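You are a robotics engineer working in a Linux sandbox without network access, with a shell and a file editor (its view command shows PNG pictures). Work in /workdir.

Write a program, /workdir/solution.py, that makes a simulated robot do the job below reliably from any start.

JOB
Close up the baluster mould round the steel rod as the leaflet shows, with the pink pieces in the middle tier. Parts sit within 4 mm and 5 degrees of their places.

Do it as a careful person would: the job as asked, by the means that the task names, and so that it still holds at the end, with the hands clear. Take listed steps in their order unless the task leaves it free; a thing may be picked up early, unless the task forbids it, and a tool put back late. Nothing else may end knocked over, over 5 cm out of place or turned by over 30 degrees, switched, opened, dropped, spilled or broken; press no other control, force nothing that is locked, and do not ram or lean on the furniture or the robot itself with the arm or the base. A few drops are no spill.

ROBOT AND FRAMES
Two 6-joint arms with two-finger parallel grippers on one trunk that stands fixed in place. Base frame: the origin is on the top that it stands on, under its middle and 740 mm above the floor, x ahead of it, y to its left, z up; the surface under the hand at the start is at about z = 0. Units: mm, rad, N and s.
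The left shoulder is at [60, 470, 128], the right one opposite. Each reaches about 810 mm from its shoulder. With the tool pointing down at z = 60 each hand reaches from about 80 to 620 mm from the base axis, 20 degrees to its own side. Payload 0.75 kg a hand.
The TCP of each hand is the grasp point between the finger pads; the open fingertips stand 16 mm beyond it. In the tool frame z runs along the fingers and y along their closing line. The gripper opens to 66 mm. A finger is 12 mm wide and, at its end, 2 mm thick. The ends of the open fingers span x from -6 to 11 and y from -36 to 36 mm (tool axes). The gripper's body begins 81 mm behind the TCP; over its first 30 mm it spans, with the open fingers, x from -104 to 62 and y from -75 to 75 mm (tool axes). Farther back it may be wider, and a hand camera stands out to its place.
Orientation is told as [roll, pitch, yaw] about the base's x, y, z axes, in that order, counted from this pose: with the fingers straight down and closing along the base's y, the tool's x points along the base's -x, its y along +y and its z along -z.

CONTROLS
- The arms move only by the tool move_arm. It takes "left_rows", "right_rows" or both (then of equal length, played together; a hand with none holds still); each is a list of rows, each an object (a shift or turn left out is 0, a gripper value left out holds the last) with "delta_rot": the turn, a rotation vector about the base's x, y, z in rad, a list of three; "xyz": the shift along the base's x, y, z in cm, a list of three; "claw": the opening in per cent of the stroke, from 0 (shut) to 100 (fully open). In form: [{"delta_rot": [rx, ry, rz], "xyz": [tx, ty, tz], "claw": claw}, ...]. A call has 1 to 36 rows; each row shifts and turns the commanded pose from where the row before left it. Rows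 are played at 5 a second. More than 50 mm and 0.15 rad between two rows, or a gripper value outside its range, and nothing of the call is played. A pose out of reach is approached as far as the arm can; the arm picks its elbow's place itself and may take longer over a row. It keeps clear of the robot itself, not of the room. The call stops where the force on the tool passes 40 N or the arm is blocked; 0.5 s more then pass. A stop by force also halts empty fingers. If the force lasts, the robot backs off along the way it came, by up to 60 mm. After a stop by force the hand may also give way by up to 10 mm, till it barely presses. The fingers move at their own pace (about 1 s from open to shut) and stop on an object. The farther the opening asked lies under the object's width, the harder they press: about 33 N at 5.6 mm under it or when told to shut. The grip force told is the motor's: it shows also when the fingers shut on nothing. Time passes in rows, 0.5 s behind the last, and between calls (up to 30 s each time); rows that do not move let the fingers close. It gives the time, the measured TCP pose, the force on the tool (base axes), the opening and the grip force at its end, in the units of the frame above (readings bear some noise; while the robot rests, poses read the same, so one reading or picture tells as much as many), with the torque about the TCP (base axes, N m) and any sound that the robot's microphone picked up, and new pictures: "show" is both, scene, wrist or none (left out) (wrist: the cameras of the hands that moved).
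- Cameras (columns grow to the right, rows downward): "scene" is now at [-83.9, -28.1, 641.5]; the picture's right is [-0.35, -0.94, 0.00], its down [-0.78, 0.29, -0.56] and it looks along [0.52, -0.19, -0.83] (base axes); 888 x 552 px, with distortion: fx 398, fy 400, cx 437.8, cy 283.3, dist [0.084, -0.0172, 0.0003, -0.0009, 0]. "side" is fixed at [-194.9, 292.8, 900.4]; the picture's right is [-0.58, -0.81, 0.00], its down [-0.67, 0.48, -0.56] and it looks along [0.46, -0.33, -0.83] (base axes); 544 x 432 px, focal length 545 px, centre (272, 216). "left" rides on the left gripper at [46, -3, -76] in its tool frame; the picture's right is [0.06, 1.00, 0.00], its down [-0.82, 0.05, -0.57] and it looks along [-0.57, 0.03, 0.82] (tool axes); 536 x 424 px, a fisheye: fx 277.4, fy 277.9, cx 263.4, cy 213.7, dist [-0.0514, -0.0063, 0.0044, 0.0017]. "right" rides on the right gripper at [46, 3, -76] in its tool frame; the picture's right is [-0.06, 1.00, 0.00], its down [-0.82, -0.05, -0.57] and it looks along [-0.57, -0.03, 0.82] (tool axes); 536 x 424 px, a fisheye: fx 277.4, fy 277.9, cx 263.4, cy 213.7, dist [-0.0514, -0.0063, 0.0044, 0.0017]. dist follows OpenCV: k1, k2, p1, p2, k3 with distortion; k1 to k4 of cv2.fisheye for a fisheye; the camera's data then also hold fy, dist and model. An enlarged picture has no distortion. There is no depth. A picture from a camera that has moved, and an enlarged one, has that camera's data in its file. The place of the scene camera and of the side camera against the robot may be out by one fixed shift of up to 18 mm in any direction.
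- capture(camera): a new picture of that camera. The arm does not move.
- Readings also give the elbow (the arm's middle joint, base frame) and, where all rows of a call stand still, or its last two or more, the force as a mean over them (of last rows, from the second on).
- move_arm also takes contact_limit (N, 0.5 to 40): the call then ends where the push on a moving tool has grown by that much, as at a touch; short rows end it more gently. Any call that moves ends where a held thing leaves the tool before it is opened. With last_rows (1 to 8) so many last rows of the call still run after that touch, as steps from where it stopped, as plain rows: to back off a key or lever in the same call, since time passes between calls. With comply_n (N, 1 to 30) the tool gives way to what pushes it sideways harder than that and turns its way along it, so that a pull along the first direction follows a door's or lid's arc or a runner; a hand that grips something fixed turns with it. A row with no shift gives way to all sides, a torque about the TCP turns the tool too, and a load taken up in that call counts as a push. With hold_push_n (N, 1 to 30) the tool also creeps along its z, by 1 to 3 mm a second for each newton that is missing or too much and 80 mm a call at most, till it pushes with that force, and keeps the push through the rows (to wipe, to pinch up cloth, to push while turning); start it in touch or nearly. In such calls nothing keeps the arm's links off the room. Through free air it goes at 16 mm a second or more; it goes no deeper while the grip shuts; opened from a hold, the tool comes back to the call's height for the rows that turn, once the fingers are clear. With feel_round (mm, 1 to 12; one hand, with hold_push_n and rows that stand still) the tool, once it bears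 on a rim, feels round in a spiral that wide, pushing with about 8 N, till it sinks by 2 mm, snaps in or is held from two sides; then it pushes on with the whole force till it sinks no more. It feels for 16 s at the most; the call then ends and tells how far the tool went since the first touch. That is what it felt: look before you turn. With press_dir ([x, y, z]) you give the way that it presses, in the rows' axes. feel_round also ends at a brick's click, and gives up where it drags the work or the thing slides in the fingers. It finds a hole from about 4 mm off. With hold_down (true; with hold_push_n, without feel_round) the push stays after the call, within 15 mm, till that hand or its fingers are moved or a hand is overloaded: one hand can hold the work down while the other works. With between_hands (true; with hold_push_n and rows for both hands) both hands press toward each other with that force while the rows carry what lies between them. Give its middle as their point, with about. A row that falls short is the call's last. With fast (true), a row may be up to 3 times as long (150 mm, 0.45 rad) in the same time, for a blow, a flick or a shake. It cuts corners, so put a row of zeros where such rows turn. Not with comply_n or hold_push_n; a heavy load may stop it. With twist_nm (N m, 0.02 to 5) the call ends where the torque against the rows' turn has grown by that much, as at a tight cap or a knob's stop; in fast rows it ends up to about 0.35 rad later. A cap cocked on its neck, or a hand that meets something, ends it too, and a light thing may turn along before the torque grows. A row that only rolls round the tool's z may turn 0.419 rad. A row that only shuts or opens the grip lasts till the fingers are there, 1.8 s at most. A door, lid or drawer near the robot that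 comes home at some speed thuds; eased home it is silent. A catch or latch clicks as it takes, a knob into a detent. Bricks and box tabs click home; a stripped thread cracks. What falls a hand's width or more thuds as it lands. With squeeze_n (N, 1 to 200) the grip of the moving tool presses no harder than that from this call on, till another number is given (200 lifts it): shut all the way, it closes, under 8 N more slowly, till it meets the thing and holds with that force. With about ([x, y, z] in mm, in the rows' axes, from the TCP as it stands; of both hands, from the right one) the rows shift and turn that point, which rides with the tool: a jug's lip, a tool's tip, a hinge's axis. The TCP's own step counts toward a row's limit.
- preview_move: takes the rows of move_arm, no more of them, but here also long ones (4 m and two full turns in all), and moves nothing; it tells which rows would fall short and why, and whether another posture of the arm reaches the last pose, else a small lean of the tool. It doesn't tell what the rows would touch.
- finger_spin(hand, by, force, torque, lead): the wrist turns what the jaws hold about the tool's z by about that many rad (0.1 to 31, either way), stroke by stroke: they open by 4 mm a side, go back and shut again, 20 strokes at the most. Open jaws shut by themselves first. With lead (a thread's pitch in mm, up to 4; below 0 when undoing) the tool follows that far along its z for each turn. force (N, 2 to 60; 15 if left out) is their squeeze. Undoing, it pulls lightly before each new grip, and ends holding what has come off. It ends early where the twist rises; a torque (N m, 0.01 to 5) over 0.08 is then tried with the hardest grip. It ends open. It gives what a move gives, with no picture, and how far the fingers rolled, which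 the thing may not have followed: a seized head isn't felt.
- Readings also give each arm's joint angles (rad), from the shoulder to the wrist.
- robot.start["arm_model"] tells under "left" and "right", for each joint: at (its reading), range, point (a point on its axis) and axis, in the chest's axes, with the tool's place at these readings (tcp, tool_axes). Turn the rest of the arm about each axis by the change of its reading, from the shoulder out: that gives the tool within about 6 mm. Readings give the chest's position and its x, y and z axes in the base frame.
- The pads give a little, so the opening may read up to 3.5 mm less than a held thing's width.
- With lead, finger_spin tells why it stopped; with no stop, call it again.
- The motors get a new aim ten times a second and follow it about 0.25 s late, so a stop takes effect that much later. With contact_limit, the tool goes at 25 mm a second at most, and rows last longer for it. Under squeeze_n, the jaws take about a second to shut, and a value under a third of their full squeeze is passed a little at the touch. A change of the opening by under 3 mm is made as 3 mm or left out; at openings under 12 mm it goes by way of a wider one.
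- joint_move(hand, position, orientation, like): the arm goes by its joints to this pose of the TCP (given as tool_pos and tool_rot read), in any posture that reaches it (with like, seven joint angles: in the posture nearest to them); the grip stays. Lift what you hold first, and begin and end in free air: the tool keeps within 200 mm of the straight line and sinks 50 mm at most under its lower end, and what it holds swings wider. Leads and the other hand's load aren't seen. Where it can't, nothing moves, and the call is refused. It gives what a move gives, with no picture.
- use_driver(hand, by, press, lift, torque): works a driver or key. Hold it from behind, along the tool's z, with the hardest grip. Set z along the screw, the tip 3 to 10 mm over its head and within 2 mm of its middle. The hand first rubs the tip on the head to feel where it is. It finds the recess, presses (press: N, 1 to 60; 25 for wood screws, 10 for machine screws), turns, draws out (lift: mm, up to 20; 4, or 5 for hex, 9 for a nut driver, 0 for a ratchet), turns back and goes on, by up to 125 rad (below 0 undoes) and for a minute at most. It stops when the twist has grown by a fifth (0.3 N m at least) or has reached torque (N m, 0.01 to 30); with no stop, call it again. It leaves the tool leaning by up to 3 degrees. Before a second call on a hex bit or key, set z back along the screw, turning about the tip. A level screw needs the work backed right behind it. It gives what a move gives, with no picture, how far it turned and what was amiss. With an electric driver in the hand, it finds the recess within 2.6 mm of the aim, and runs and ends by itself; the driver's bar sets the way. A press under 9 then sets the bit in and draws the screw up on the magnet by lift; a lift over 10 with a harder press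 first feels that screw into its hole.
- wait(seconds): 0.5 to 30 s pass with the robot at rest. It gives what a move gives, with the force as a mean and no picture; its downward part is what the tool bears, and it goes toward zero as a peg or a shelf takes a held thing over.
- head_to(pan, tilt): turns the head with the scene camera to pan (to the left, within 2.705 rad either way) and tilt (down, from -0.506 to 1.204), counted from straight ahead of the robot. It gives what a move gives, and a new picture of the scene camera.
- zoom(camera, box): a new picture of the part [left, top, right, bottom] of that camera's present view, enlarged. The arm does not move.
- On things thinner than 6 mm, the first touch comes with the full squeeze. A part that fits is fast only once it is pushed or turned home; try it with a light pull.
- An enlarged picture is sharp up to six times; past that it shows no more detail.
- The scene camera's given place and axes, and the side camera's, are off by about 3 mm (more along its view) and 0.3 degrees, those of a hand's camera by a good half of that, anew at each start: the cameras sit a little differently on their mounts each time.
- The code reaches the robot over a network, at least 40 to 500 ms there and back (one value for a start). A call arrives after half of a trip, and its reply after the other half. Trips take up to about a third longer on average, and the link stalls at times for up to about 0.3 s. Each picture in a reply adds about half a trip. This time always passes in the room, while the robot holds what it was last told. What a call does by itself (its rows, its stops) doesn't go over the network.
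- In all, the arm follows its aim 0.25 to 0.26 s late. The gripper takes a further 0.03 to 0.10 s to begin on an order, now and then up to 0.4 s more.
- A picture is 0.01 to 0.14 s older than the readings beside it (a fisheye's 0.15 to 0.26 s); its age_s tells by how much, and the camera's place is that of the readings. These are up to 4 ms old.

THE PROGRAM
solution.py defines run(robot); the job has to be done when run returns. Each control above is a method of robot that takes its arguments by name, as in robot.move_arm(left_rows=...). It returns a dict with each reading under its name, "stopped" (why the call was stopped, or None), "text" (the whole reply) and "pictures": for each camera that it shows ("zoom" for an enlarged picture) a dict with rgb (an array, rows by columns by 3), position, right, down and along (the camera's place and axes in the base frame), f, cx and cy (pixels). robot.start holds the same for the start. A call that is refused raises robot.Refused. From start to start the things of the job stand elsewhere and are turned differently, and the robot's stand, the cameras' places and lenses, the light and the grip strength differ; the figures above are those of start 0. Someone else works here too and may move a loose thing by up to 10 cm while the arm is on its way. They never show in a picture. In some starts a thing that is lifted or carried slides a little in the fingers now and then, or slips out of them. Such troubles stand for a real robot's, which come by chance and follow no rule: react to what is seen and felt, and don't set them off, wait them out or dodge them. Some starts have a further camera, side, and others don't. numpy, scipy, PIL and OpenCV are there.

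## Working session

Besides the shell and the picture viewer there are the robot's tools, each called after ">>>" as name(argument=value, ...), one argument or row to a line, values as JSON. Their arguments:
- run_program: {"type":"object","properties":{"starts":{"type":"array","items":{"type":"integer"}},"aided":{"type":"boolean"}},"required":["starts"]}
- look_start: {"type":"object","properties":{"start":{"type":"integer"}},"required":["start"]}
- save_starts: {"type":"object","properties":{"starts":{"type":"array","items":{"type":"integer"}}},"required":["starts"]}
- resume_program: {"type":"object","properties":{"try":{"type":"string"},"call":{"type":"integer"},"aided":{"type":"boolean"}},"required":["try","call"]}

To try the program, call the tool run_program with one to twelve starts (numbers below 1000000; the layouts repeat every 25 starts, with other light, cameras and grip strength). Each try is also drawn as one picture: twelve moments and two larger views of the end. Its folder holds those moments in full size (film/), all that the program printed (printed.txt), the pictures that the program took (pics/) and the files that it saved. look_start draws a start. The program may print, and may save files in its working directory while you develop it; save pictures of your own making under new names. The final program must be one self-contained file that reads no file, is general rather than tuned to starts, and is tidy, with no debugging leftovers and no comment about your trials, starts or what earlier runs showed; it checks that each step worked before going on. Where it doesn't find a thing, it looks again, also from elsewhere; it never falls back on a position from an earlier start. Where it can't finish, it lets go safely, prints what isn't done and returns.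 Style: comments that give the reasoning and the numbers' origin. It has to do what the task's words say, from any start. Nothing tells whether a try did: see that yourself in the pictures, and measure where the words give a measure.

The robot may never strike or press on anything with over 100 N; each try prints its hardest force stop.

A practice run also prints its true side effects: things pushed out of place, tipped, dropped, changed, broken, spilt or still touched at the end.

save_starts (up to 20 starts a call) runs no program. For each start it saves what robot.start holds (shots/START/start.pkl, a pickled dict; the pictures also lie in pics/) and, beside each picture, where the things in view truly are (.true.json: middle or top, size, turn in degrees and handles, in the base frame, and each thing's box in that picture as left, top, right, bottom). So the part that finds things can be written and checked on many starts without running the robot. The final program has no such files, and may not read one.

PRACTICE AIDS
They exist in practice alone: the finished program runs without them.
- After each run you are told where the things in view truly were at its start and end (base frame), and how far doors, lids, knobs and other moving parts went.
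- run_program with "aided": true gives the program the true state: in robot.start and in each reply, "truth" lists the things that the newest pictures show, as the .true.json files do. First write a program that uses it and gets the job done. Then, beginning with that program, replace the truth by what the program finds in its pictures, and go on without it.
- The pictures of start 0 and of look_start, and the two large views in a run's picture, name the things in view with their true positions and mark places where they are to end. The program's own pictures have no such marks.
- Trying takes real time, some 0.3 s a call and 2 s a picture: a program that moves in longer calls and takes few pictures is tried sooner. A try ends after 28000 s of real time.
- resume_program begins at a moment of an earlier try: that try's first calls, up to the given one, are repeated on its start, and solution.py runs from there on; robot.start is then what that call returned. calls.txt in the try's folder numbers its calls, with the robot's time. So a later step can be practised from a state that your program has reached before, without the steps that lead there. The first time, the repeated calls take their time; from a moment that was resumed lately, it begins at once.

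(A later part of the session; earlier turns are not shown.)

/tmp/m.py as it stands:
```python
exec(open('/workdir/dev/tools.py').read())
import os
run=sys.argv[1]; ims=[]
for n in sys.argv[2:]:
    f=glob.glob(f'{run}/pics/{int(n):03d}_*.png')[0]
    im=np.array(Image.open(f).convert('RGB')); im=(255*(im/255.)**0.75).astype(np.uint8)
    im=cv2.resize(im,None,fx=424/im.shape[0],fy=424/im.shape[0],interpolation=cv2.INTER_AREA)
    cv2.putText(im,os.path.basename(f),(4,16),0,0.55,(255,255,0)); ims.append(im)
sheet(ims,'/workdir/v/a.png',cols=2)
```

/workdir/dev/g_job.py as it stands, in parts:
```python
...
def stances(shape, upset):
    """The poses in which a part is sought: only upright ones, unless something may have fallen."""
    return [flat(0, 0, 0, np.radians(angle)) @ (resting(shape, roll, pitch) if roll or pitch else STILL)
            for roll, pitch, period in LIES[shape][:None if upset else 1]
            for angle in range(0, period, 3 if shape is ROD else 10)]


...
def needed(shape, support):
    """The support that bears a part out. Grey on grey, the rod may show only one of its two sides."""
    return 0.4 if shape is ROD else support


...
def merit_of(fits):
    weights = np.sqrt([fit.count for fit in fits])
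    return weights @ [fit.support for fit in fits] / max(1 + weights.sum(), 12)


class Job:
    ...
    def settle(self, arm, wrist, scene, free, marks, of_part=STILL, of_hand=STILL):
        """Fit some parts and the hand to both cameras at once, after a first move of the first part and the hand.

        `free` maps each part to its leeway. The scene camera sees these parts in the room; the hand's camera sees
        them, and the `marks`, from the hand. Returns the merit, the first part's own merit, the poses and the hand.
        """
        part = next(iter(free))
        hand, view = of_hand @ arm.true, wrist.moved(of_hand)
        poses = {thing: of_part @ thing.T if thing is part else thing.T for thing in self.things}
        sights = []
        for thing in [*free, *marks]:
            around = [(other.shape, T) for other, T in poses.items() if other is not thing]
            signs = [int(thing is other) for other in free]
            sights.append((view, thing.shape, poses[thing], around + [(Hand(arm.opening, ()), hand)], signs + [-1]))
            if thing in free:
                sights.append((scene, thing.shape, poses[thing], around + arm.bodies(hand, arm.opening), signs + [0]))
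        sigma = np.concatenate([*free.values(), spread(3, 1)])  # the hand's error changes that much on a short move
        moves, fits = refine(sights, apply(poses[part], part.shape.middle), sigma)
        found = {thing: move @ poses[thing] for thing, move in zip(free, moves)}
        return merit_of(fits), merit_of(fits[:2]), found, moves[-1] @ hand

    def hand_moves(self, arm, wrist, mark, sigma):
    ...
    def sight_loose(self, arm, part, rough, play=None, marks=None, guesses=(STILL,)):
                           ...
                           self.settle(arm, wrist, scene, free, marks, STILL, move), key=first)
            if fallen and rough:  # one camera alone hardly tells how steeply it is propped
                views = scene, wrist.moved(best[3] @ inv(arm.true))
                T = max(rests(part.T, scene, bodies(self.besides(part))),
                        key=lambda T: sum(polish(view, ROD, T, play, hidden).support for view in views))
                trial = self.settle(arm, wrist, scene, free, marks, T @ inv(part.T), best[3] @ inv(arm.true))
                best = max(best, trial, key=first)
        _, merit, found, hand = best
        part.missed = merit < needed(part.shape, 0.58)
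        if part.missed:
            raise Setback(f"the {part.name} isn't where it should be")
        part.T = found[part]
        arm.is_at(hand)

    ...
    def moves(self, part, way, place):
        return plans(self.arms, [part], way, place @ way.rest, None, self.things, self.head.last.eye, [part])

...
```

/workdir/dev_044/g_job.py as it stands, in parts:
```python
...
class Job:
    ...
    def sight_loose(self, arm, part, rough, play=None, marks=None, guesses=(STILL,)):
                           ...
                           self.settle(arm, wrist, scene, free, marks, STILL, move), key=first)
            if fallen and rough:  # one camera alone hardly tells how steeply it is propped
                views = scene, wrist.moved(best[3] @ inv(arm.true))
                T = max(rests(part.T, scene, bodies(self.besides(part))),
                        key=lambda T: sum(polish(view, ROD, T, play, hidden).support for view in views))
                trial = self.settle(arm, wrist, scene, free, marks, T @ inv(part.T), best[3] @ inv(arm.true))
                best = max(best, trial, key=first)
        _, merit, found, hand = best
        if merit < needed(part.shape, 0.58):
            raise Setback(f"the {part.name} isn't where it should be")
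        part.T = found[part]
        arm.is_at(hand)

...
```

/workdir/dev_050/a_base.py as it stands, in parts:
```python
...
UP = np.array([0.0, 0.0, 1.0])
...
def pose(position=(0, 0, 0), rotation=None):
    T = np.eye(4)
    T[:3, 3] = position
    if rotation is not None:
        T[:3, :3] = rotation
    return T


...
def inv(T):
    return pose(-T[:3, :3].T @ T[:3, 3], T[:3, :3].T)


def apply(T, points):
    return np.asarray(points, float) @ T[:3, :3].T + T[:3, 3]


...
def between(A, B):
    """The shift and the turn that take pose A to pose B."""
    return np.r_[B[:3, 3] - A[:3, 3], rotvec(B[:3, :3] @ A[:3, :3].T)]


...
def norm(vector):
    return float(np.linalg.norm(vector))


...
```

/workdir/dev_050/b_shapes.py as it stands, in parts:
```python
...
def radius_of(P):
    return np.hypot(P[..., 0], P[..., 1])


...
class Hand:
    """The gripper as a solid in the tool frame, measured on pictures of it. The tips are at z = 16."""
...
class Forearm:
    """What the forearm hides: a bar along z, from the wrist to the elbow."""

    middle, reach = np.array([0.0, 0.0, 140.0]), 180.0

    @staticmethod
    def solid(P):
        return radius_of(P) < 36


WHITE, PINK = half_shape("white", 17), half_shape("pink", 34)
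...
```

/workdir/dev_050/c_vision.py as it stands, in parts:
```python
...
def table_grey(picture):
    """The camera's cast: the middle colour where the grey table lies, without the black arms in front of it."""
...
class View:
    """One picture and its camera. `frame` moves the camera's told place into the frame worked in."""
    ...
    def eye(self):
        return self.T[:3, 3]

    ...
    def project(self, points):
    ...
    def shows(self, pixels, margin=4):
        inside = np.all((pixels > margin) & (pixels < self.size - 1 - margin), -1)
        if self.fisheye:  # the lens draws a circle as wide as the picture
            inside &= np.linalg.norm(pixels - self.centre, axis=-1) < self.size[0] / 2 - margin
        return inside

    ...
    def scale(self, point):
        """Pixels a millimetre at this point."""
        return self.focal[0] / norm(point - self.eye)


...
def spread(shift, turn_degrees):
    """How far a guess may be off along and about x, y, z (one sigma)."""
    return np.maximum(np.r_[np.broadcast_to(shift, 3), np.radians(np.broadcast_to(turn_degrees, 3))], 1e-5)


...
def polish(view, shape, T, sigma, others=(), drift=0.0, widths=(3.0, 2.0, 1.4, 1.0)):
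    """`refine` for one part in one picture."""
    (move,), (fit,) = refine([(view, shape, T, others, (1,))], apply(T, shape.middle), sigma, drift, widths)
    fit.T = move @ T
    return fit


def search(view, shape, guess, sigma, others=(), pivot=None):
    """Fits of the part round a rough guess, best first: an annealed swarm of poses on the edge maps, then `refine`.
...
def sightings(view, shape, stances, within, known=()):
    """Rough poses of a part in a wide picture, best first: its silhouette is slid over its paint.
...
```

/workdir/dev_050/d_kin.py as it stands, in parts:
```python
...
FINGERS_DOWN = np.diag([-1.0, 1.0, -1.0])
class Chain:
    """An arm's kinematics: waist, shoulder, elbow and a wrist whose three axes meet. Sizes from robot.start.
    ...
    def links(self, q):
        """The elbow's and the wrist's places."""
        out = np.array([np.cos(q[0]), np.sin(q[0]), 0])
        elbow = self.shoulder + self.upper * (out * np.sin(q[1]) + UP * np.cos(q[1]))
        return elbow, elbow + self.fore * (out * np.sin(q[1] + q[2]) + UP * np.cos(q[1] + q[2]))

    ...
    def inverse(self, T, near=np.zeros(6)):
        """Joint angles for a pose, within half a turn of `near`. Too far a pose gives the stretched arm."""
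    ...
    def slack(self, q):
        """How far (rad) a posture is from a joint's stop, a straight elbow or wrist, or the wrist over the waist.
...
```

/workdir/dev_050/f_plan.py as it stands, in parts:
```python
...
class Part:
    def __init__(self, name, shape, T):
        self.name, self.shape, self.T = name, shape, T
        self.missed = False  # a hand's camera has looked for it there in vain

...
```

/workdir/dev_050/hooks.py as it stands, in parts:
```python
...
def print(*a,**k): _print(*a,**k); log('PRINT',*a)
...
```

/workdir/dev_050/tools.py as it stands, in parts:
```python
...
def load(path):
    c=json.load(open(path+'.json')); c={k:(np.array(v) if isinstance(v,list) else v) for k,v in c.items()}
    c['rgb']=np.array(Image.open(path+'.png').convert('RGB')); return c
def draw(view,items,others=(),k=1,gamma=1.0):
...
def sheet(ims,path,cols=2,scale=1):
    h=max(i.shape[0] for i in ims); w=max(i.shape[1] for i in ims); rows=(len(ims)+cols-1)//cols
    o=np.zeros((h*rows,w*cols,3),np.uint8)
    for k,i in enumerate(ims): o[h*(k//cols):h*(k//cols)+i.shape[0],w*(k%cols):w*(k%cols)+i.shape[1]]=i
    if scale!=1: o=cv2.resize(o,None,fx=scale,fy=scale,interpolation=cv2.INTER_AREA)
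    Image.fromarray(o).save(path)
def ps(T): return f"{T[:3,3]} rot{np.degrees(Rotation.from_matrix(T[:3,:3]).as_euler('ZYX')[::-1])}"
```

```bash
cd /workdir; ls runs/050_start238/pics | grep png | tail -32 | tr '\n' ' '; echo; tail -32 runs/050_start238/calls.txt | tr '\n' ';'
```

```text
361_zoom.png 362_zoom.png 363_zoom.png 364_zoom.png 365_zoom.png 366_scene.png 370_left.png 371_zoom.png 373_zoom.png 374_zoom.png 375_zoom.png 376_zoom.png 377_zoom.png 378_zoom.png 379_zoom.png 380_zoom.png 381_zoom.png 382_scene.png 386_left.png 387_zoom.png 389_zoom.png 390_zoom.png 391_zoom.png 392_zoom.png 393_zoom.png 394_zoom.png 395_zoom.png 396_zoom.png 397_zoom.png 398_scene.png 402_left.png 403_zoom.png 
332 562.8 s zoom;333 563.1 s zoom;334 563.4 s zoom;335 563.7 s zoom;336 564.0 s zoom;337 564.3 s zoom;338 564.6 s zoom;339 564.8 s zoom;340 565.1 s zoom;341 565.3 s capture;342 568.3 s preview_move;343 568.5 s preview_move;344 575.2 s move_arm;345 576.0 s move_arm;346 576.2 s zoom;347 585.1 s move_arm;348 585.2 s zoom;349 585.4 s zoom;350 585.7 s zoom;351 586.0 s zoom;352 586.2 s zoom;353 586.5 s zoom;354 586.7 s zoom;355 587.0 s zoom;356 587.2 s zoom;357 587.5 s capture;358 590.4 s preview_move;359 590.8 s preview_move;360 597.5 s move_arm;361 598.4 s move_arm;362 598.6 s zoom;363 607.0 s move_arm;
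```

```bash
cd /workdir && python3 /tmp/m.py runs/050_start238 398 402 403 386
```

```text
(no output)
```

View /workdir/v/a.png

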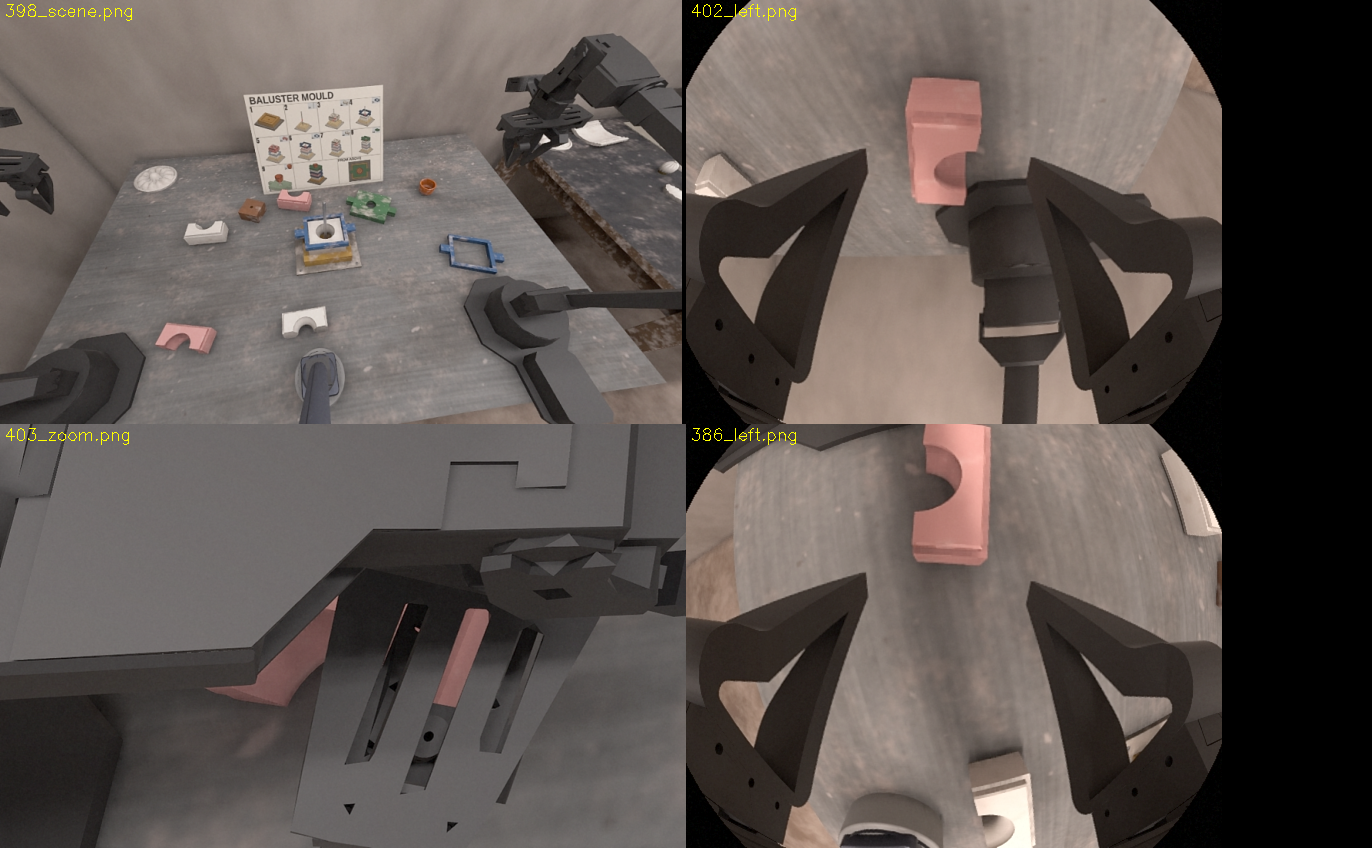

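```bash
cd /workdir && ls runs/050_start238/pics | grep "left.png" | tail -9 | tr '\n' ' '; cat > /tmp/a.py <<'E'
exec(open('/workdir/dev/tools.py').read())
import pickle,os
R='/workdir/runs/050_start238/pics/'
st=pickle.load(open(glob.glob('/workdir/shots/10*/start.pkl')[0],'rb'))
ch=Chain(st,'left')
gl=table_grey(load(R+'000_left')); gs=table_grey(load(R+'000_scene')); print(gl,gs)
wide=View(load(R+'398_scene'),np.eye(4),gs)
T0=[T for s,T in sightings(wide,PINK,stances(PINK,False),on_table) if T[0,3]<250][0]
best=None
for f in sorted(glob.glob(R+'39[0-7]_zoom.png')):
    v=View(load(f[:-4]),np.eye(4),gs)
    if v.shows(v.project(apply(T0,PINK.points))).mean()>0.9:
        best=search(v,PINK,T0,spread(8,(1,1,6)))[0]; print(f[-12:],best.support,best.count,ps(best.T))
T=best.T
ims=[]
names=[os.path.basename(f)[:3] for f in sorted(glob.glob(R+'*_left.png'))[-8:]]
cam=pose((46,-3,-76),Rotation.from_matrix(np.array([[0.06,1,0],[-0.82,0.05,-0.57],[-0.57,0.03,0.82]]).T).as_matrix())
for n in names:
    w=View(load(R+n+'_left'),np.eye(4),gl); z=View(load(R+f'{int(n)+1:03d}_zoom'),np.eye(4),gs)
    hand=w.T@inv(cam)
    fits=search(w,PINK,T,spread(9,2.5),[(Hand(60,()),hand)],hand[:3,3])
    fit=fits[0]; mv=T@inv(fit.T); hand2=mv@hand
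    el,wr=ch.links(ch.inverse(hand)); turn=Rotation.align_vectors([el-wr],[UP])[0].as_matrix()
    hid=[(Hand(60),hand2),(Forearm,pose(wr,turn))]
    s=polish(z,PINK,T,spread(1,0.3),hid)
    print(n,[f'{f.support:.2f}/{f.count}' for f in fits],between(hand,hand2)*[1,1,1,57,57,57],'scene',f'{s.support:.2f}/{s.count}','merit',round(merit_of([fit,s]),2))
    ims+= [draw(w,[(PINK,fit.T)],[(Hand(60,()),hand)]),cv2.resize(draw(z,[(PINK,s.T)],hid),(682,424))]
sheet(ims[:4]+ims[-2:],'/workdir/v/a.png',cols=2)
E
python3 /tmp/a.py
```

```text
294_left.png 311_left.png 328_left.png 345_left.png 348_left.png 353_left.png 370_left.png 386_left.png 402_left.png [102.84  90.53  76.78] [97.27 90.84 85.72]
392_zoom.png 0.8744881035182893 372 [ 98.82 296.95  -1.8 ] rot[  -0.16    0.28 -105.28]
311 ['0.77/262', '0.77/262', '0.77/262', '0.21/298'] [ 6.74 -1.05 -5.97 -0.82 -5.1  -2.87] scene 0.30/169 merit 0.54
328 ['0.82/316', '0.82/316', '0.82/316', '0.22/408'] [ 6.2   1.41 -5.76 -0.72 -5.   -2.59] scene 0.25/155 merit 0.57
345 ['0.79/273', '0.79/272', '0.79/271', '0.30/298'] [ 6.98 -1.24 -6.2  -0.78 -5.05 -2.91] scene 0.25/136 merit 0.55
348 ['0.78/247', '0.78/247', '0.78/247', '0.25/305'] [ 6.64 -0.11 -5.97 -0.79 -5.05 -3.52] scene 0.32/102 merit 0.58
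353 ['0.81/207', '0.81/207', '0.81/207', '0.20/201'] [ 6.88  0.28 -5.87 -0.81 -4.69 -4.06] scene 0.16/92 merit 0.53
370 ['0.81/317', '0.81/317', '0.81/317', '0.24/408'] [ 5.78  1.27 -5.69 -0.72 -5.06 -2.68] scene 0.22/149 merit 0.55
386 ['0.78/262', '0.78/262', '0.78/262', '0.21/299'] [ 6.85 -0.91 -6.15 -0.83 -5.14 -2.9 ] scene 0.28/166 merit 0.54
402 ['0.79/316', '0.79/316', '0.79/316', '0.22/407'] [ 5.73  1.49 -5.64 -0.74 -5.09 -2.64] scene 0.23/145 merit 0.54
```

View /workdir/v/a.png

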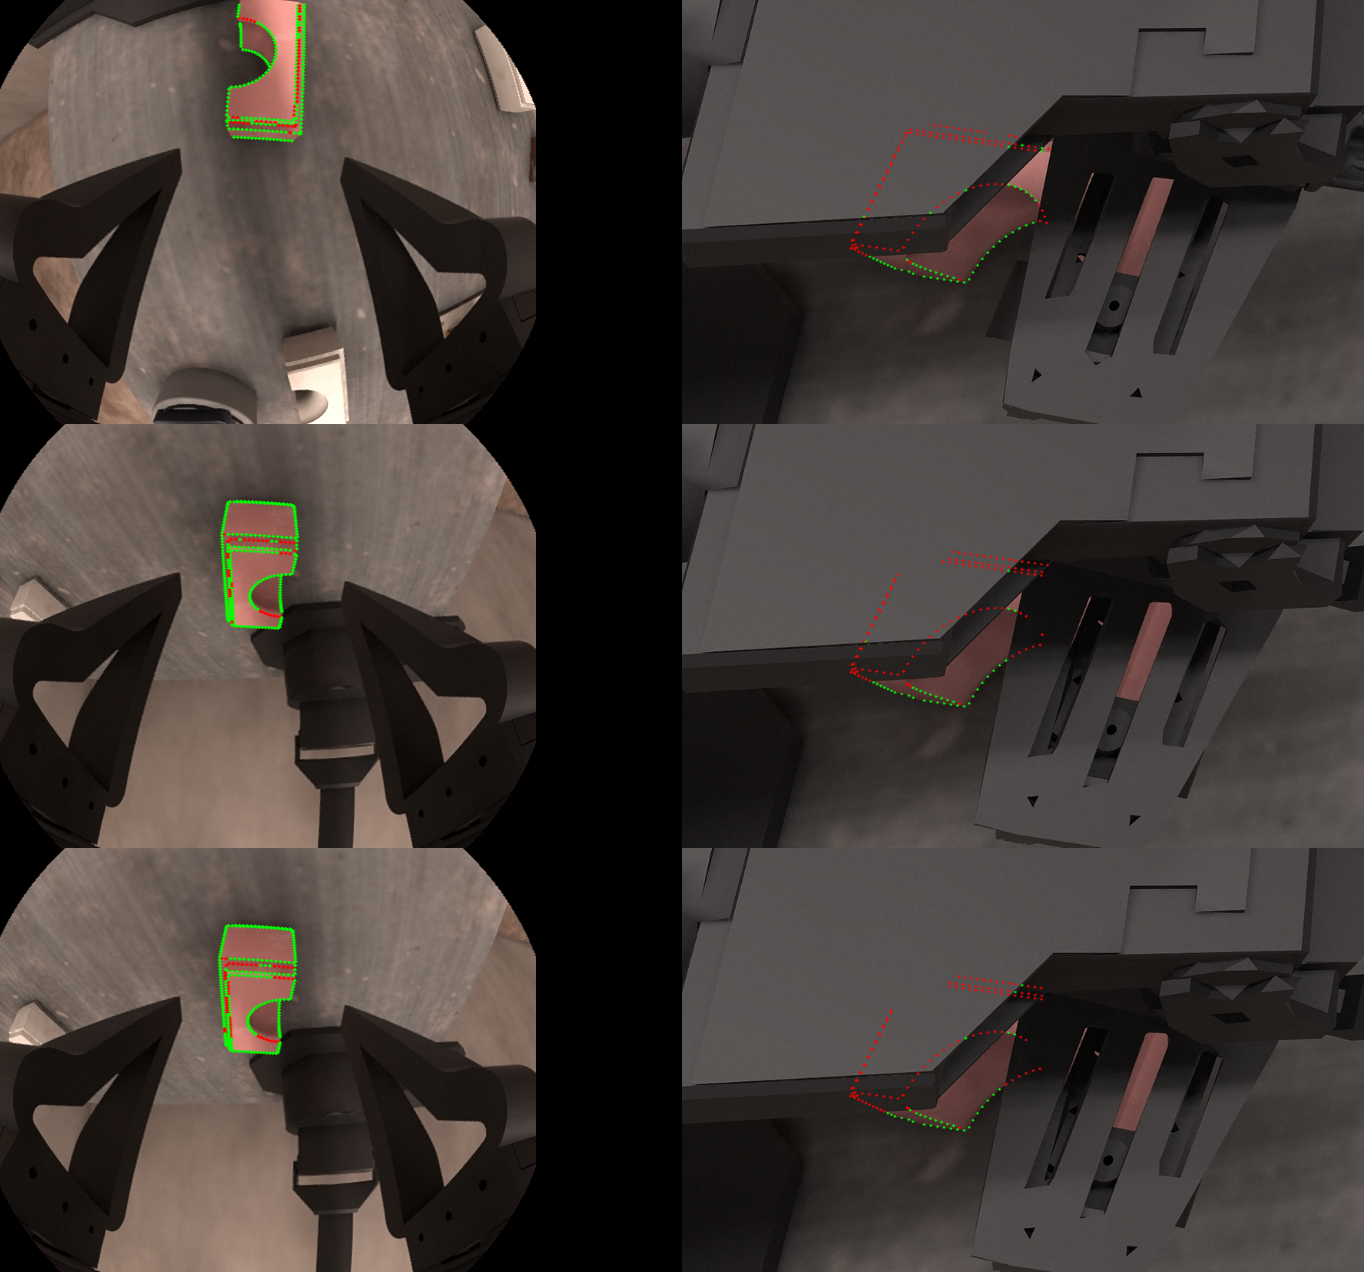

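```bash
cd /workdir && cat > /tmp/b.py <<'E'
exec(open('/workdir/dev/tools.py').read())
import pickle,os
R='/workdir/runs/050_start238/pics/'
for p in sorted(glob.glob('/workdir/shots/1*/start.pkl'))[:4]:
    print(Chain(pickle.load(open(p,'rb')),'left').shoulder)
st=pickle.load(open(glob.glob('/workdir/shots/10*/start.pkl')[0],'rb'))
ch=Chain(st,'left')
cam=pose((46,-3,-76),Rotation.from_matrix(np.array([[0.06,1,0],[-0.82,0.05,-0.57],[-0.57,0.03,0.82]]).T).as_matrix())
ims=[]
for n in ('386','402'):
    w=View(load(R+n+'_left')); z=View(load(R+f'{int(n)+1:03d}_zoom'))
    hand=w.T@inv(cam); q=ch.inverse(hand); el,wr=ch.links(q); print(q,el,wr,hand[:3,3],z.eye)
    im=(255*(z.rgb/255.)**0.7).astype(np.uint8).copy()
    line=np.linspace(wr,el,16); px=z.project(line)
    for p,P in zip(px,line):
        cv2.circle(im,tuple(np.round(p).astype(int).tolist()),int(36*z.scale(P)),(255,255,0),1); cv2.circle(im,tuple(np.round(p).astype(int).tolist()),4,(255,0,0),-1)
    print(px[::3].tolist(),z.scale(wr))
    ims.append(im)
sheet(ims,'/workdir/v/a.png',cols=2,scale=0.75)
E
python3 /tmp/b.py; ls runs/050_start238/film
```

```text
[ 60.09 470.09 128.1 ]
[ 59.99 469.89 128.  ]
[ 59.99 469.89 128.1 ]
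[ 59.89 470.09 128.2 ]
[-1.49  0.27  1.74  0.05  1.62  0.3 ] [ 67.08 388.36 422.55] [ 89.54 117.44 295.56] [ 91.68 210.73 118.99] [-74.9 -12.1 647.1]
[[751.606649137182, -78.27784348223622], [365.4032306858178, -69.13291616983133], [-88.85194014398712, -58.37658849365391], [-630.8834643533205, -45.54180078047682], [-1288.8540170206961, -29.961687839027604], [-2104.416913349493, -10.649939031810277]] 4.971825127121349
[-1.49  0.28  1.73  0.05  1.63 -2.85] [ 66.74 386.93 422.16] [ 87.71 116.19 294.55] [ 89.86 211.96 119.31] [-74.9 -12.1 647.1]
[[759.4573491750222, -67.36074797481501], [373.9220133379058, -59.35218378866], [-79.34083087281283, -49.93674441478538], [-619.8963784992125, -38.70801024454772], [-1275.6488382673283, -25.086338827894906], [-2087.81407220409, -8.215570311635474]] 4.97492349303118
00_0s.png
01_26s.png
02_55s.png
03_102s.png
04_127s.png
05_183s.png
06_231s.png
07_314s.png
08_402s.png
09_495s.png
10_539s.png
11_607s.png
```

View /workdir/v/a.png

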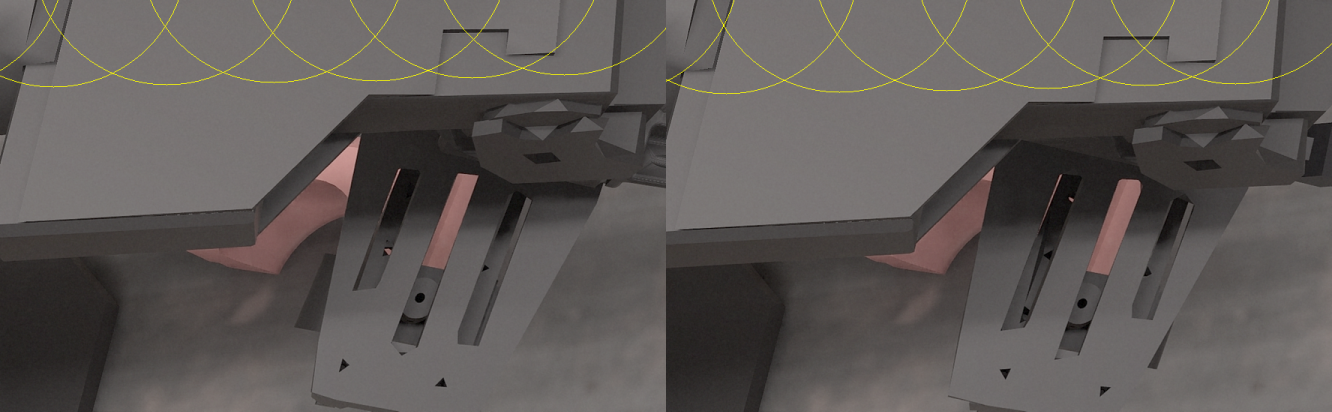

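```bash
cd /workdir && cat > /tmp/c.py <<'E'
exec(open('/workdir/dev/tools.py').read())
import pickle,os
ims=[]
for p in sorted(glob.glob('/workdir/shots/1*/start.pkl'))[:40]:
    st=pickle.load(open(p,'rb'))
    if 'side' not in st['pictures']: continue
    for cam in ('scene','side'):
        v=View(st['pictures'][cam]); k=1.0 if cam=='scene' else 1.28
        im=cv2.resize((255*(v.rgb/255.)**0.6).astype(np.uint8),None,fx=k,fy=k)
        for side in ('left','right'):
            ch=Chain(st,side); turn=Rotation.from_euler("xyz", st[side + "_tool_rot"]).as_matrix()
            q=ch.inverse(pose(st[side+'_tool_pos'],turn@FINGERS_DOWN)); el,wr=ch.links(q)
            z=(el-wr)/norm(el-wr); y=np.cross(UP,z); y/=norm(y)
            for a in range(0,301,30):
                for b,c in ((0,(255,0,0)),(-40,(255,255,0)),(40,(255,255,0)),(-80,(0,255,0)),(80,(0,255,0))):
                    cv2.circle(im,tuple(np.round(v.project(wr+a*z+b*y)*k).astype(int).tolist()),2,c,-1)
        ims.append(im)
    break
sheet(ims,'/workdir/v/a.png',cols=2)
E
python3 /tmp/c.py
```

```text
(no output)
```

View /workdir/v/a.png

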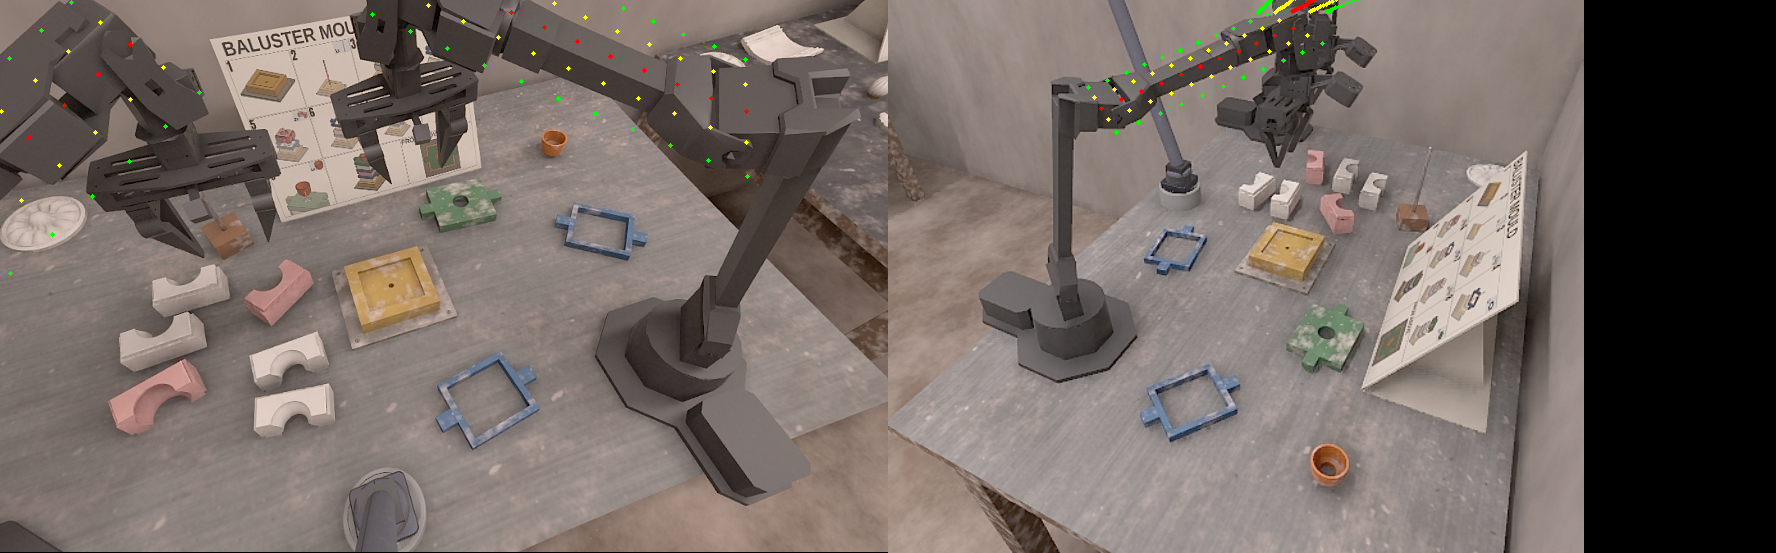

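```bash
cd /workdir && python3 - <<'E'
exec(open('/workdir/dev/ed.txt').read())
e=Ed('b_shapes.py')
e.rep('''    """What the forearm hides: a bar along z, from the wrist to the elbow."""''',
'''    """What the forearm hides: a bar along z from the wrist to the elbow, and the wrist motor's wide housing."""''')
e.rep('''        return radius_of(P) < 36
''','''        return radius_of(P) < np.where(abs(P[..., 2] - 70) < 40, 80, 36)
''')
e=Ed('f_plan.py')
e.rep("# a hand's camera has looked for it there in vain","# it wasn't made out when a hand came for it")
e=Ed('g_job.py')
e.rep('''        return merit_of(fits), merit_of(fits[:2]), found, moves[-1] @ hand
''','''        own = merit_of(fits[:2])
        if part.missed:  # yet it was there once the arm had gone, so the arm may hide it from the scene camera
            own = max(own, merit_of(fits[:1]))
        return merit_of(fits), own, found, moves[-1] @ hand
''')
e.rep('''        part.missed = merit < needed(part.shape, 0.58)
        if part.missed:
''','''        if merit < needed(part.shape, 0.58):
            part.missed = True
''')
E
awk 'length>120{print FILENAME": "FNR}' dev/[a-z]_*.py; python3 /tmp/a.py | cut -c1-200
for s in 237 241 246; do echo == $s; cat runs/050_start$s/printed.txt; done
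```

```text
[102.84  90.53  76.78] [97.27 90.84 85.72]
392_zoom.png 0.8744881035182893 372 [ 98.82 296.95  -1.8 ] rot[  -0.16    0.28 -105.28]
311 ['0.77/262', '0.77/262', '0.77/262', '0.21/298'] [ 6.74 -1.05 -5.97 -0.82 -5.1  -2.87] scene 0.00/0 merit 0.73
328 ['0.82/316', '0.82/316', '0.82/316', '0.22/408'] [ 6.2   1.41 -5.76 -0.72 -5.   -2.59] scene 0.00/0 merit 0.77
345 ['0.79/273', '0.79/272', '0.79/271', '0.30/298'] [ 6.98 -1.24 -6.2  -0.78 -5.05 -2.91] scene 0.00/0 merit 0.74
348 ['0.78/247', '0.78/247', '0.78/247', '0.25/305'] [ 6.64 -0.11 -5.97 -0.79 -5.05 -3.52] scene 0.00/0 merit 0.73
353 ['0.81/207', '0.81/207', '0.81/207', '0.20/201'] [ 6.88  0.28 -5.87 -0.81 -4.69 -4.06] scene 0.00/0 merit 0.76
370 ['0.81/317', '0.81/317', '0.81/317', '0.24/408'] [ 5.78  1.27 -5.69 -0.72 -5.06 -2.68] scene 0.00/0 merit 0.76
386 ['0.78/262', '0.78/262', '0.78/262', '0.21/299'] [ 6.85 -0.91 -6.15 -0.83 -5.14 -2.9 ] scene 0.00/0 merit 0.73
402 ['0.79/316', '0.79/316', '0.79/316', '0.22/407'] [ 5.73  1.49 -5.64 -0.74 -5.09 -2.64] scene 0.00/0 merit 0.75
== 237
setback: something holds the right arm back
setback: it left the fingers
setback: the white half isn't where it should be
the mould is closed
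== 241
setback: it left the fingers
setback: the frame isn't where it should be
setback: the frame isn't where it should be
setback: the right arm fell short of its goal
the mould is closed
== 246
setback: the left arm can't reach there
setback: it left the fingers
the mould is closed
```

```bash
cd /workdir && for s in 237 241; do echo == $s; grep -n "capture\|head_to" runs/050_start$s/calls.txt | cut -d: -f2 | tr '\n' ';'; echo; ls runs/050_start$s/pics | grep "scene.png" | tr '\n' ' '; echo; done; python3 - <<'E'
import json,glob,os
for s in (237,241):
    R=f'/workdir/runs/050_start{s}/pics/'
    fs=sorted(glob.glob(R+'*.json'))
    for i,f in enumerate(fs):
        if 'scene' in f and i>20:
            prev=[g for g in fs[:i] if 'left' in g or 'right' in g][-3:]
            print(s,os.path.basename(f),[(os.path.basename(g)[:-5],json.load(open(g))['position']) for g in prev])
E
```

```text
== 237
3 12.2 s capture;5 15.4 s capture;107 175.3 s capture;442 767.8 s capture;457 782.8 s capture;592 1021.2 s capture;
000_scene.png 004_scene.png 006_scene.png 127_scene.png 487_scene.png 502_scene.png 642_scene.png 
== 241
3 7.0 s capture;5 9.4 s capture;190 307.3 s capture;338 589.9 s capture;352 616.0 s capture;544 970.2 s capture;583 1047.5 s capture;
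000_scene.png 004_scene.png 006_scene.png 221_scene.png 380_scene.png 394_scene.png 594_scene.png 634_scene.png 
237 127_scene.json [('098_right', [211.1, 124.8, 199.9]), ('101_right', [183.5, 150.4, 164.3]), ('106_right', [180.6, 167.6, 135.6])]
237 487_scene.json [('466_left', [208.4, 127.3, 164.6]), ('470_left', [78.9, 197.8, 112.8]), ('473_left', [87.6, 192.6, 75.9])]
237 502_scene.json [('470_left', [78.9, 197.8, 112.8]), ('473_left', [87.6, 192.6, 75.9]), ('494_left', [263.8, 224.4, 208.7])]
237 642_scene.json [('628_right', [315.0, 59.6, 302.4]), ('631_right', [314.8, 60.2, 303.0]), ('636_right', [315.7, 35.5, 350.1])]
241 221_scene.json [('196_right', [336.1, -117.7, 162.3]), ('199_right', [321.9, -116.6, 126.7]), ('204_right', [310.9, -113.7, 96.8])]
241 380_scene.json [('352_left', [287.8, 149.4, 221.5]), ('358_left', [277.8, 172.6, 269.0]), ('370_right', [94.2, -205.0, 170.4])]
241 394_scene.json [('358_left', [277.8, 172.6, 269.0]), ('370_right', [94.2, -205.0, 170.4]), ('384_right', [93.1, -202.6, 168.4])]
241 594_scene.json [('577_right', [368.8, -315.2, 133.4]), ('581_right', [354.2, -305.1, 111.4]), ('588_right', [355.7, -305.2, 154.3])]
241 634_scene.json [('621_right', [309.4, 102.7, 302.6]), ('624_right', [308.6, 104.1, 304.2]), ('629_right', [307.7, 74.7, 346.2])]
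```

```bash
cd /workdir && sed -n 84,96p runs/050_start237/calls.txt | tr '\n' ';'; echo; sed -n 530,545p runs/050_start241/calls.txt | tr '\n' ';'; python3 /tmp/m.py runs/050_start237 106 107 127 101 && cp v/a.png v/b.png && python3 /tmp/m.py runs/050_start241 370 371 588 594
```

```text
84 146.5 s move_arm;85 146.7 s zoom;86 149.0 s move_arm;87 150.4 s move_arm;88 151.2 s move_arm;89 151.4 s zoom;90 153.5 s move_arm;91 155.9 s move_arm;92 162.0 s move_arm;93 165.2 s move_arm;94 171.5 s move_arm;95 171.6 s zoom;96 171.9 s zoom;
530 942.3 s move_arm;531 943.7 s move_arm;532 944.5 s move_arm;533 944.7 s zoom;534 946.2 s move_arm;535 948.7 s move_arm;536 950.3 s move_arm;537 951.7 s move_arm;538 952.5 s move_arm;539 952.7 s zoom;540 961.3 s move_arm;541 969.7 s move_arm;542 969.8 s zoom;543 970.0 s zoom;544 970.2 s capture;545 976.8 s move_arm;
```

View /workdir/v/b.png

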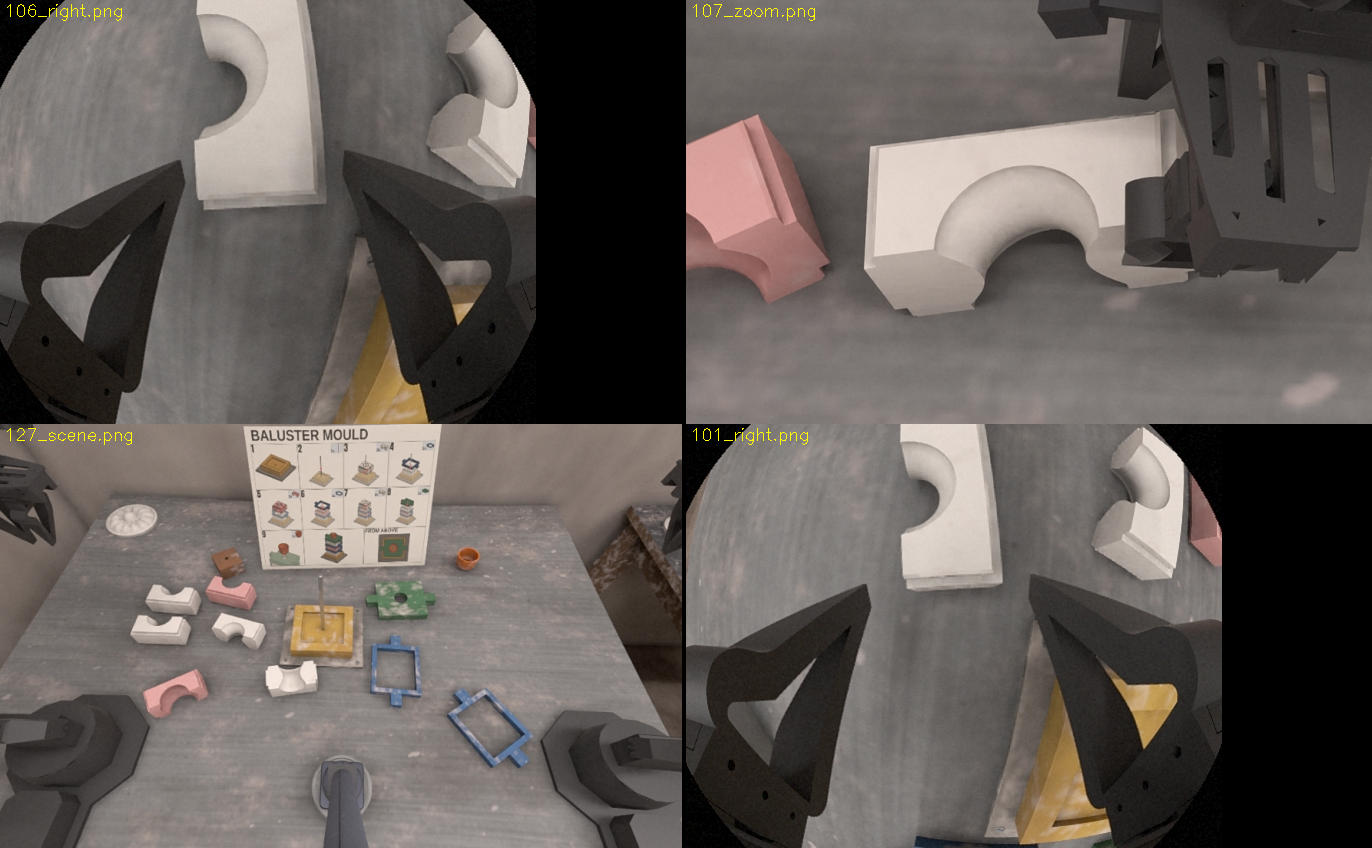

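View /workdir/v/a.png

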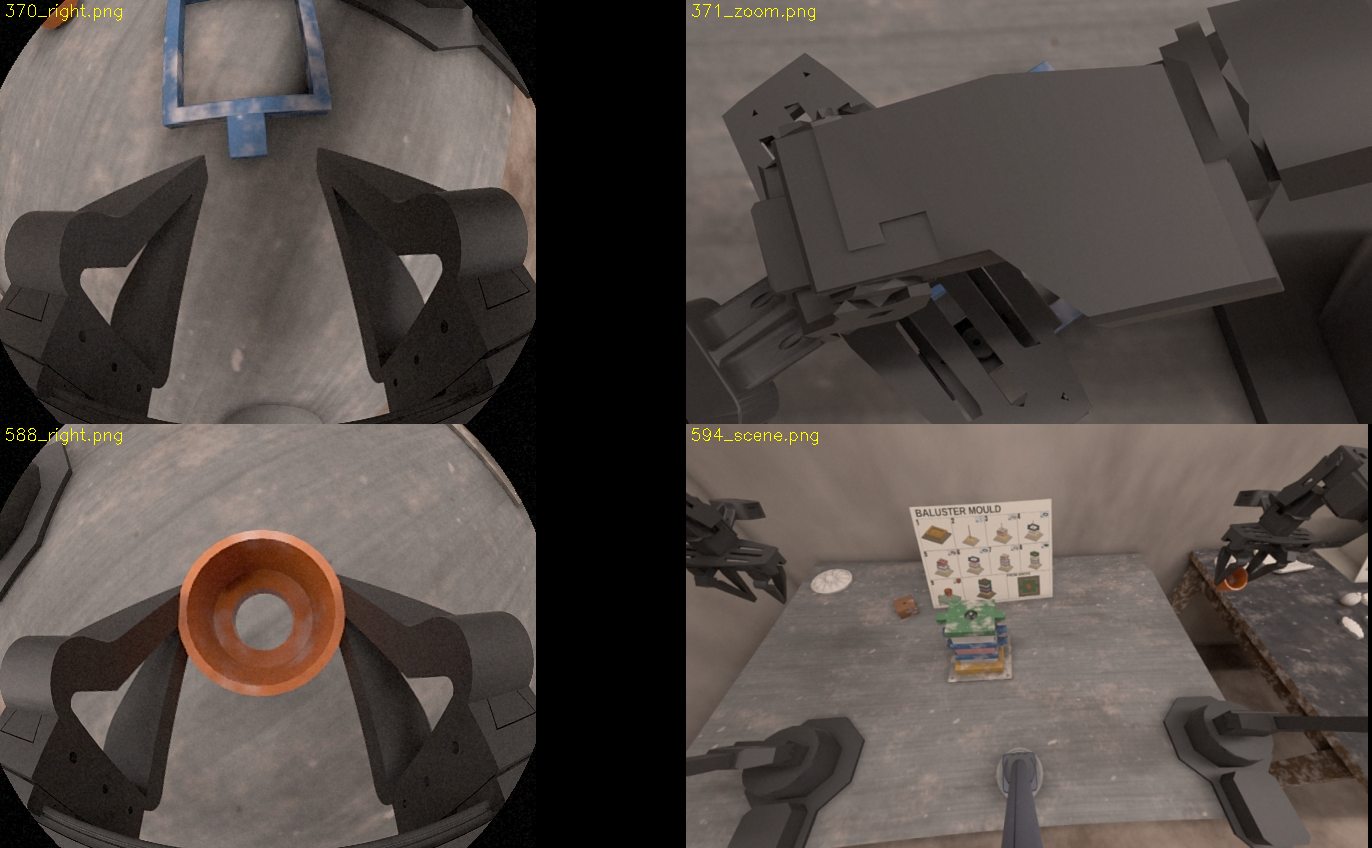

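```bash
cd /workdir && cat > /tmp/d.py <<'E'
exec(open('/workdir/dev/tools.py').read())
import pickle,os
st=pickle.load(open(glob.glob('/workdir/shots/10*/start.pkl')[0],'rb'))
ch=Chain(st,'right')
cam=pose((46,3,-76),Rotation.from_matrix(np.array([[-0.06,1,0],[-0.82,-0.05,-0.57],[-0.57,-0.03,0.82]]).T).as_matrix())
for s,ns in ((237,(98,101,106)),(241,(577,581,588,597,601,605,608,612))):
    R=f'/workdir/runs/050_start{s}/pics/'
    for f in sorted(glob.glob(R+'*_right.png')):
        n=int(os.path.basename(f)[:3])
        if ns[0]<=n<=ns[-1]:
            hand=View(load(f[:-4])).T@inv(cam); q=ch.inverse(hand); print(s,n,hand[:3,3],q,round(ch.slack(q),2))
E
python3 /tmp/d.py; sed -n 72,95p runs/050_start237/calls.txt | tr '\n' ';'; ls runs/050_start237/film runs/050_start241/film
```

```text
237 98 [208.38 118.71 111.26] [1.25 0.84 0.88 0.28 1.02 2.54] 0.51
237 101 [186.69 143.1   75.77] [1.32 0.94 0.81 0.19 0.97 2.59] 0.47
237 106 [184.87 160.56  47.09] [1.33 1.04 0.72 0.18 0.95 2.59] 0.38
241 577 [ 359.32 -318.05   45.07] [0.25 0.6  1.59 0.39 1.47 0.63] 0.73
241 581 [ 345.47 -307.61   22.98] [0.28 0.61 1.66 0.41 1.38 0.62] 0.81
241 588 [ 347.89 -307.57   65.79] [0.28 0.53 1.62 0.4  1.48 0.66] 0.72
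241 596 [311.7   98.49 252.24] [1.09 0.95 0.23 0.21 1.46 2.66] -0.02
241 603 [316.54 109.24 219.39] [1.09 0.85 0.55 0.22 1.17 2.61] 0.3
241 609 [315.14 111.28 216.66] [1.1  0.84 0.56 0.21 1.15 2.62] 0.31
72 113.2 s zoom;73 113.5 s zoom;74 113.8 s zoom;75 114.0 s zoom;76 116.3 s preview_move;77 120.8 s preview_move;78 130.8 s move_arm;79 132.4 s move_arm;80 140.2 s move_arm;81 141.0 s move_arm;82 141.2 s zoom;83 145.7 s move_arm;84 146.5 s move_arm;85 146.7 s zoom;86 149.0 s move_arm;87 150.4 s move_arm;88 151.2 s move_arm;89 151.4 s zoom;90 153.5 s move_arm;91 155.9 s move_arm;92 162.0 s move_arm;93 165.2 s move_arm;94 171.5 s move_arm;95 171.6 s zoom;runs/050_start237/film:
00_0s.png
01_38s.png
02_80s.png
03_131s.png
04_187s.png
05_276s.png
06_387s.png
07_535s.png
08_754s.png
09_829s.png
10_970s.png
11_1021s.png

runs/050_start241/film:
00_0s.png
01_30s.png
02_70s.png
03_136s.png
04_206s.png
05_291s.png
06_388s.png
07_544s.png
08_684s.png
09_852s.png
10_970s.png
11_1048s.png
```

```bash
cd /workdir && cat > solution.py <<'E'
def run(robot):
    print(robot.start["text"][:900])
E
```

```text
(no output)
```

>>> resume_program(
  try="050_start237",
  call=91,
)

```text
start 237: the program ran to its end; ended at 156 s after 0 calls; force stops 0; side effects: baluster piece0 is still touched; picture: runs/051_start237/film.png
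truly, at the start (base frame, mm): steel rod middle [519.0, 301.0, 101.0], turned -57.0 degrees; white mould piece middle [183.0, 202.0, 25.0], turned -80.0 degrees; white mould piece middle [388.0, 396.0, 25.0], turned 86.0 degrees; blue frame middle [237.0, -109.0, 8.0], turned 177.0 degrees; pink mould piece middle [162.0, 327.0, 25.0], turned -59.0 degrees; pink mould piece middle [415.0, 271.0, 25.0], turned 77.0 degrees; blue frame middle [125.0, -277.0, 8.0], turned 35.0 degrees; white mould piece middle [312.0, 234.0, 25.0], turned -106.0 degrees; white mould piece middle [305.0, 399.0, 25.0], turned 90.0 degrees; green top plate middle [423.0, -130.0, 10.0], turned 94.0 degrees; pouring spout middle [550.0, -304.0, 19.0], turned -155.0 degrees; rod holder middle [519.0, 301.0, 18.0], turned -57.0 degrees; leaflet middle [627.0, 14.0, 133.0], turned -86.0 degrees
truly, at the end (base frame, mm): steel rod middle [320.0, 50.0, 105.0], turned -105.0 degrees; white mould piece middle [182.0, 198.0, 43.0], turned -80.0 degrees; white mould piece middle [388.0, 396.0, 25.0], turned 86.0 degrees; blue frame middle [237.0, -109.0, 8.0], turned 177.0 degrees; pink mould piece middle [162.0, 327.0, 25.0], turned -59.0 degrees; pink mould piece middle [415.0, 271.0, 25.0], turned 77.0 degrees; blue frame middle [125.0, -277.0, 8.0], turned 35.0 degrees; white mould piece middle [312.0, 234.0, 25.0], turned -106.0 degrees; white mould piece middle [305.0, 399.0, 25.0], turned 90.0 degrees; green top plate middle [423.0, -130.0, 10.0], turned 94.0 degrees; pouring spout middle [550.0, -304.0, 19.0], turned -155.0 degrees; rod holder middle [518.0, 301.0, 18.0], turned -57.0 degrees
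time_s: 155.9
left_tool_pos: [308.4, 469.9, 278.3]
left_tool_rot: [-0.01, -0.014, 0.005]
left_ft_force: [1.4, 0.3, 0.1]
left_torque: [0.0, 0.03, -0.01]
left_opening: 27.5
left_finger_force: 0.1
left_joint angles: [-0.009, -0.361, 0.0, 1.77, 0.01, 1.719, -0.002]
left_elbow: [10.0, 470.0, 430.0]
right_tool_pos: [186.3, 157.8, 66.0]
right_tool_rot: [0.053, 0.429, -1.328]
right_ft_force: [-1.8, -5.3, -9.6]
right_torque: [0.31, -0.01, -0.05]
right_opening: 43.2
right_finger_force: 32.7
right_joint angles: [1.326, 0.841, 0.0, 0.85, 0.173, 1.047, 2.609]
right_elbow: [124.1, -213.9, 283.1]
right joints allow a turn about the tool's z of: [0.349, -5.585]
chest position: [-0.2, -0.2, 128.2]
chest axes: [[1.0, 0.0, 0.0], [0.0, 1.0, 0.0], [0.0, 0.0, 1.0]]
head pan, tilt: [0.031, 1.014]
```

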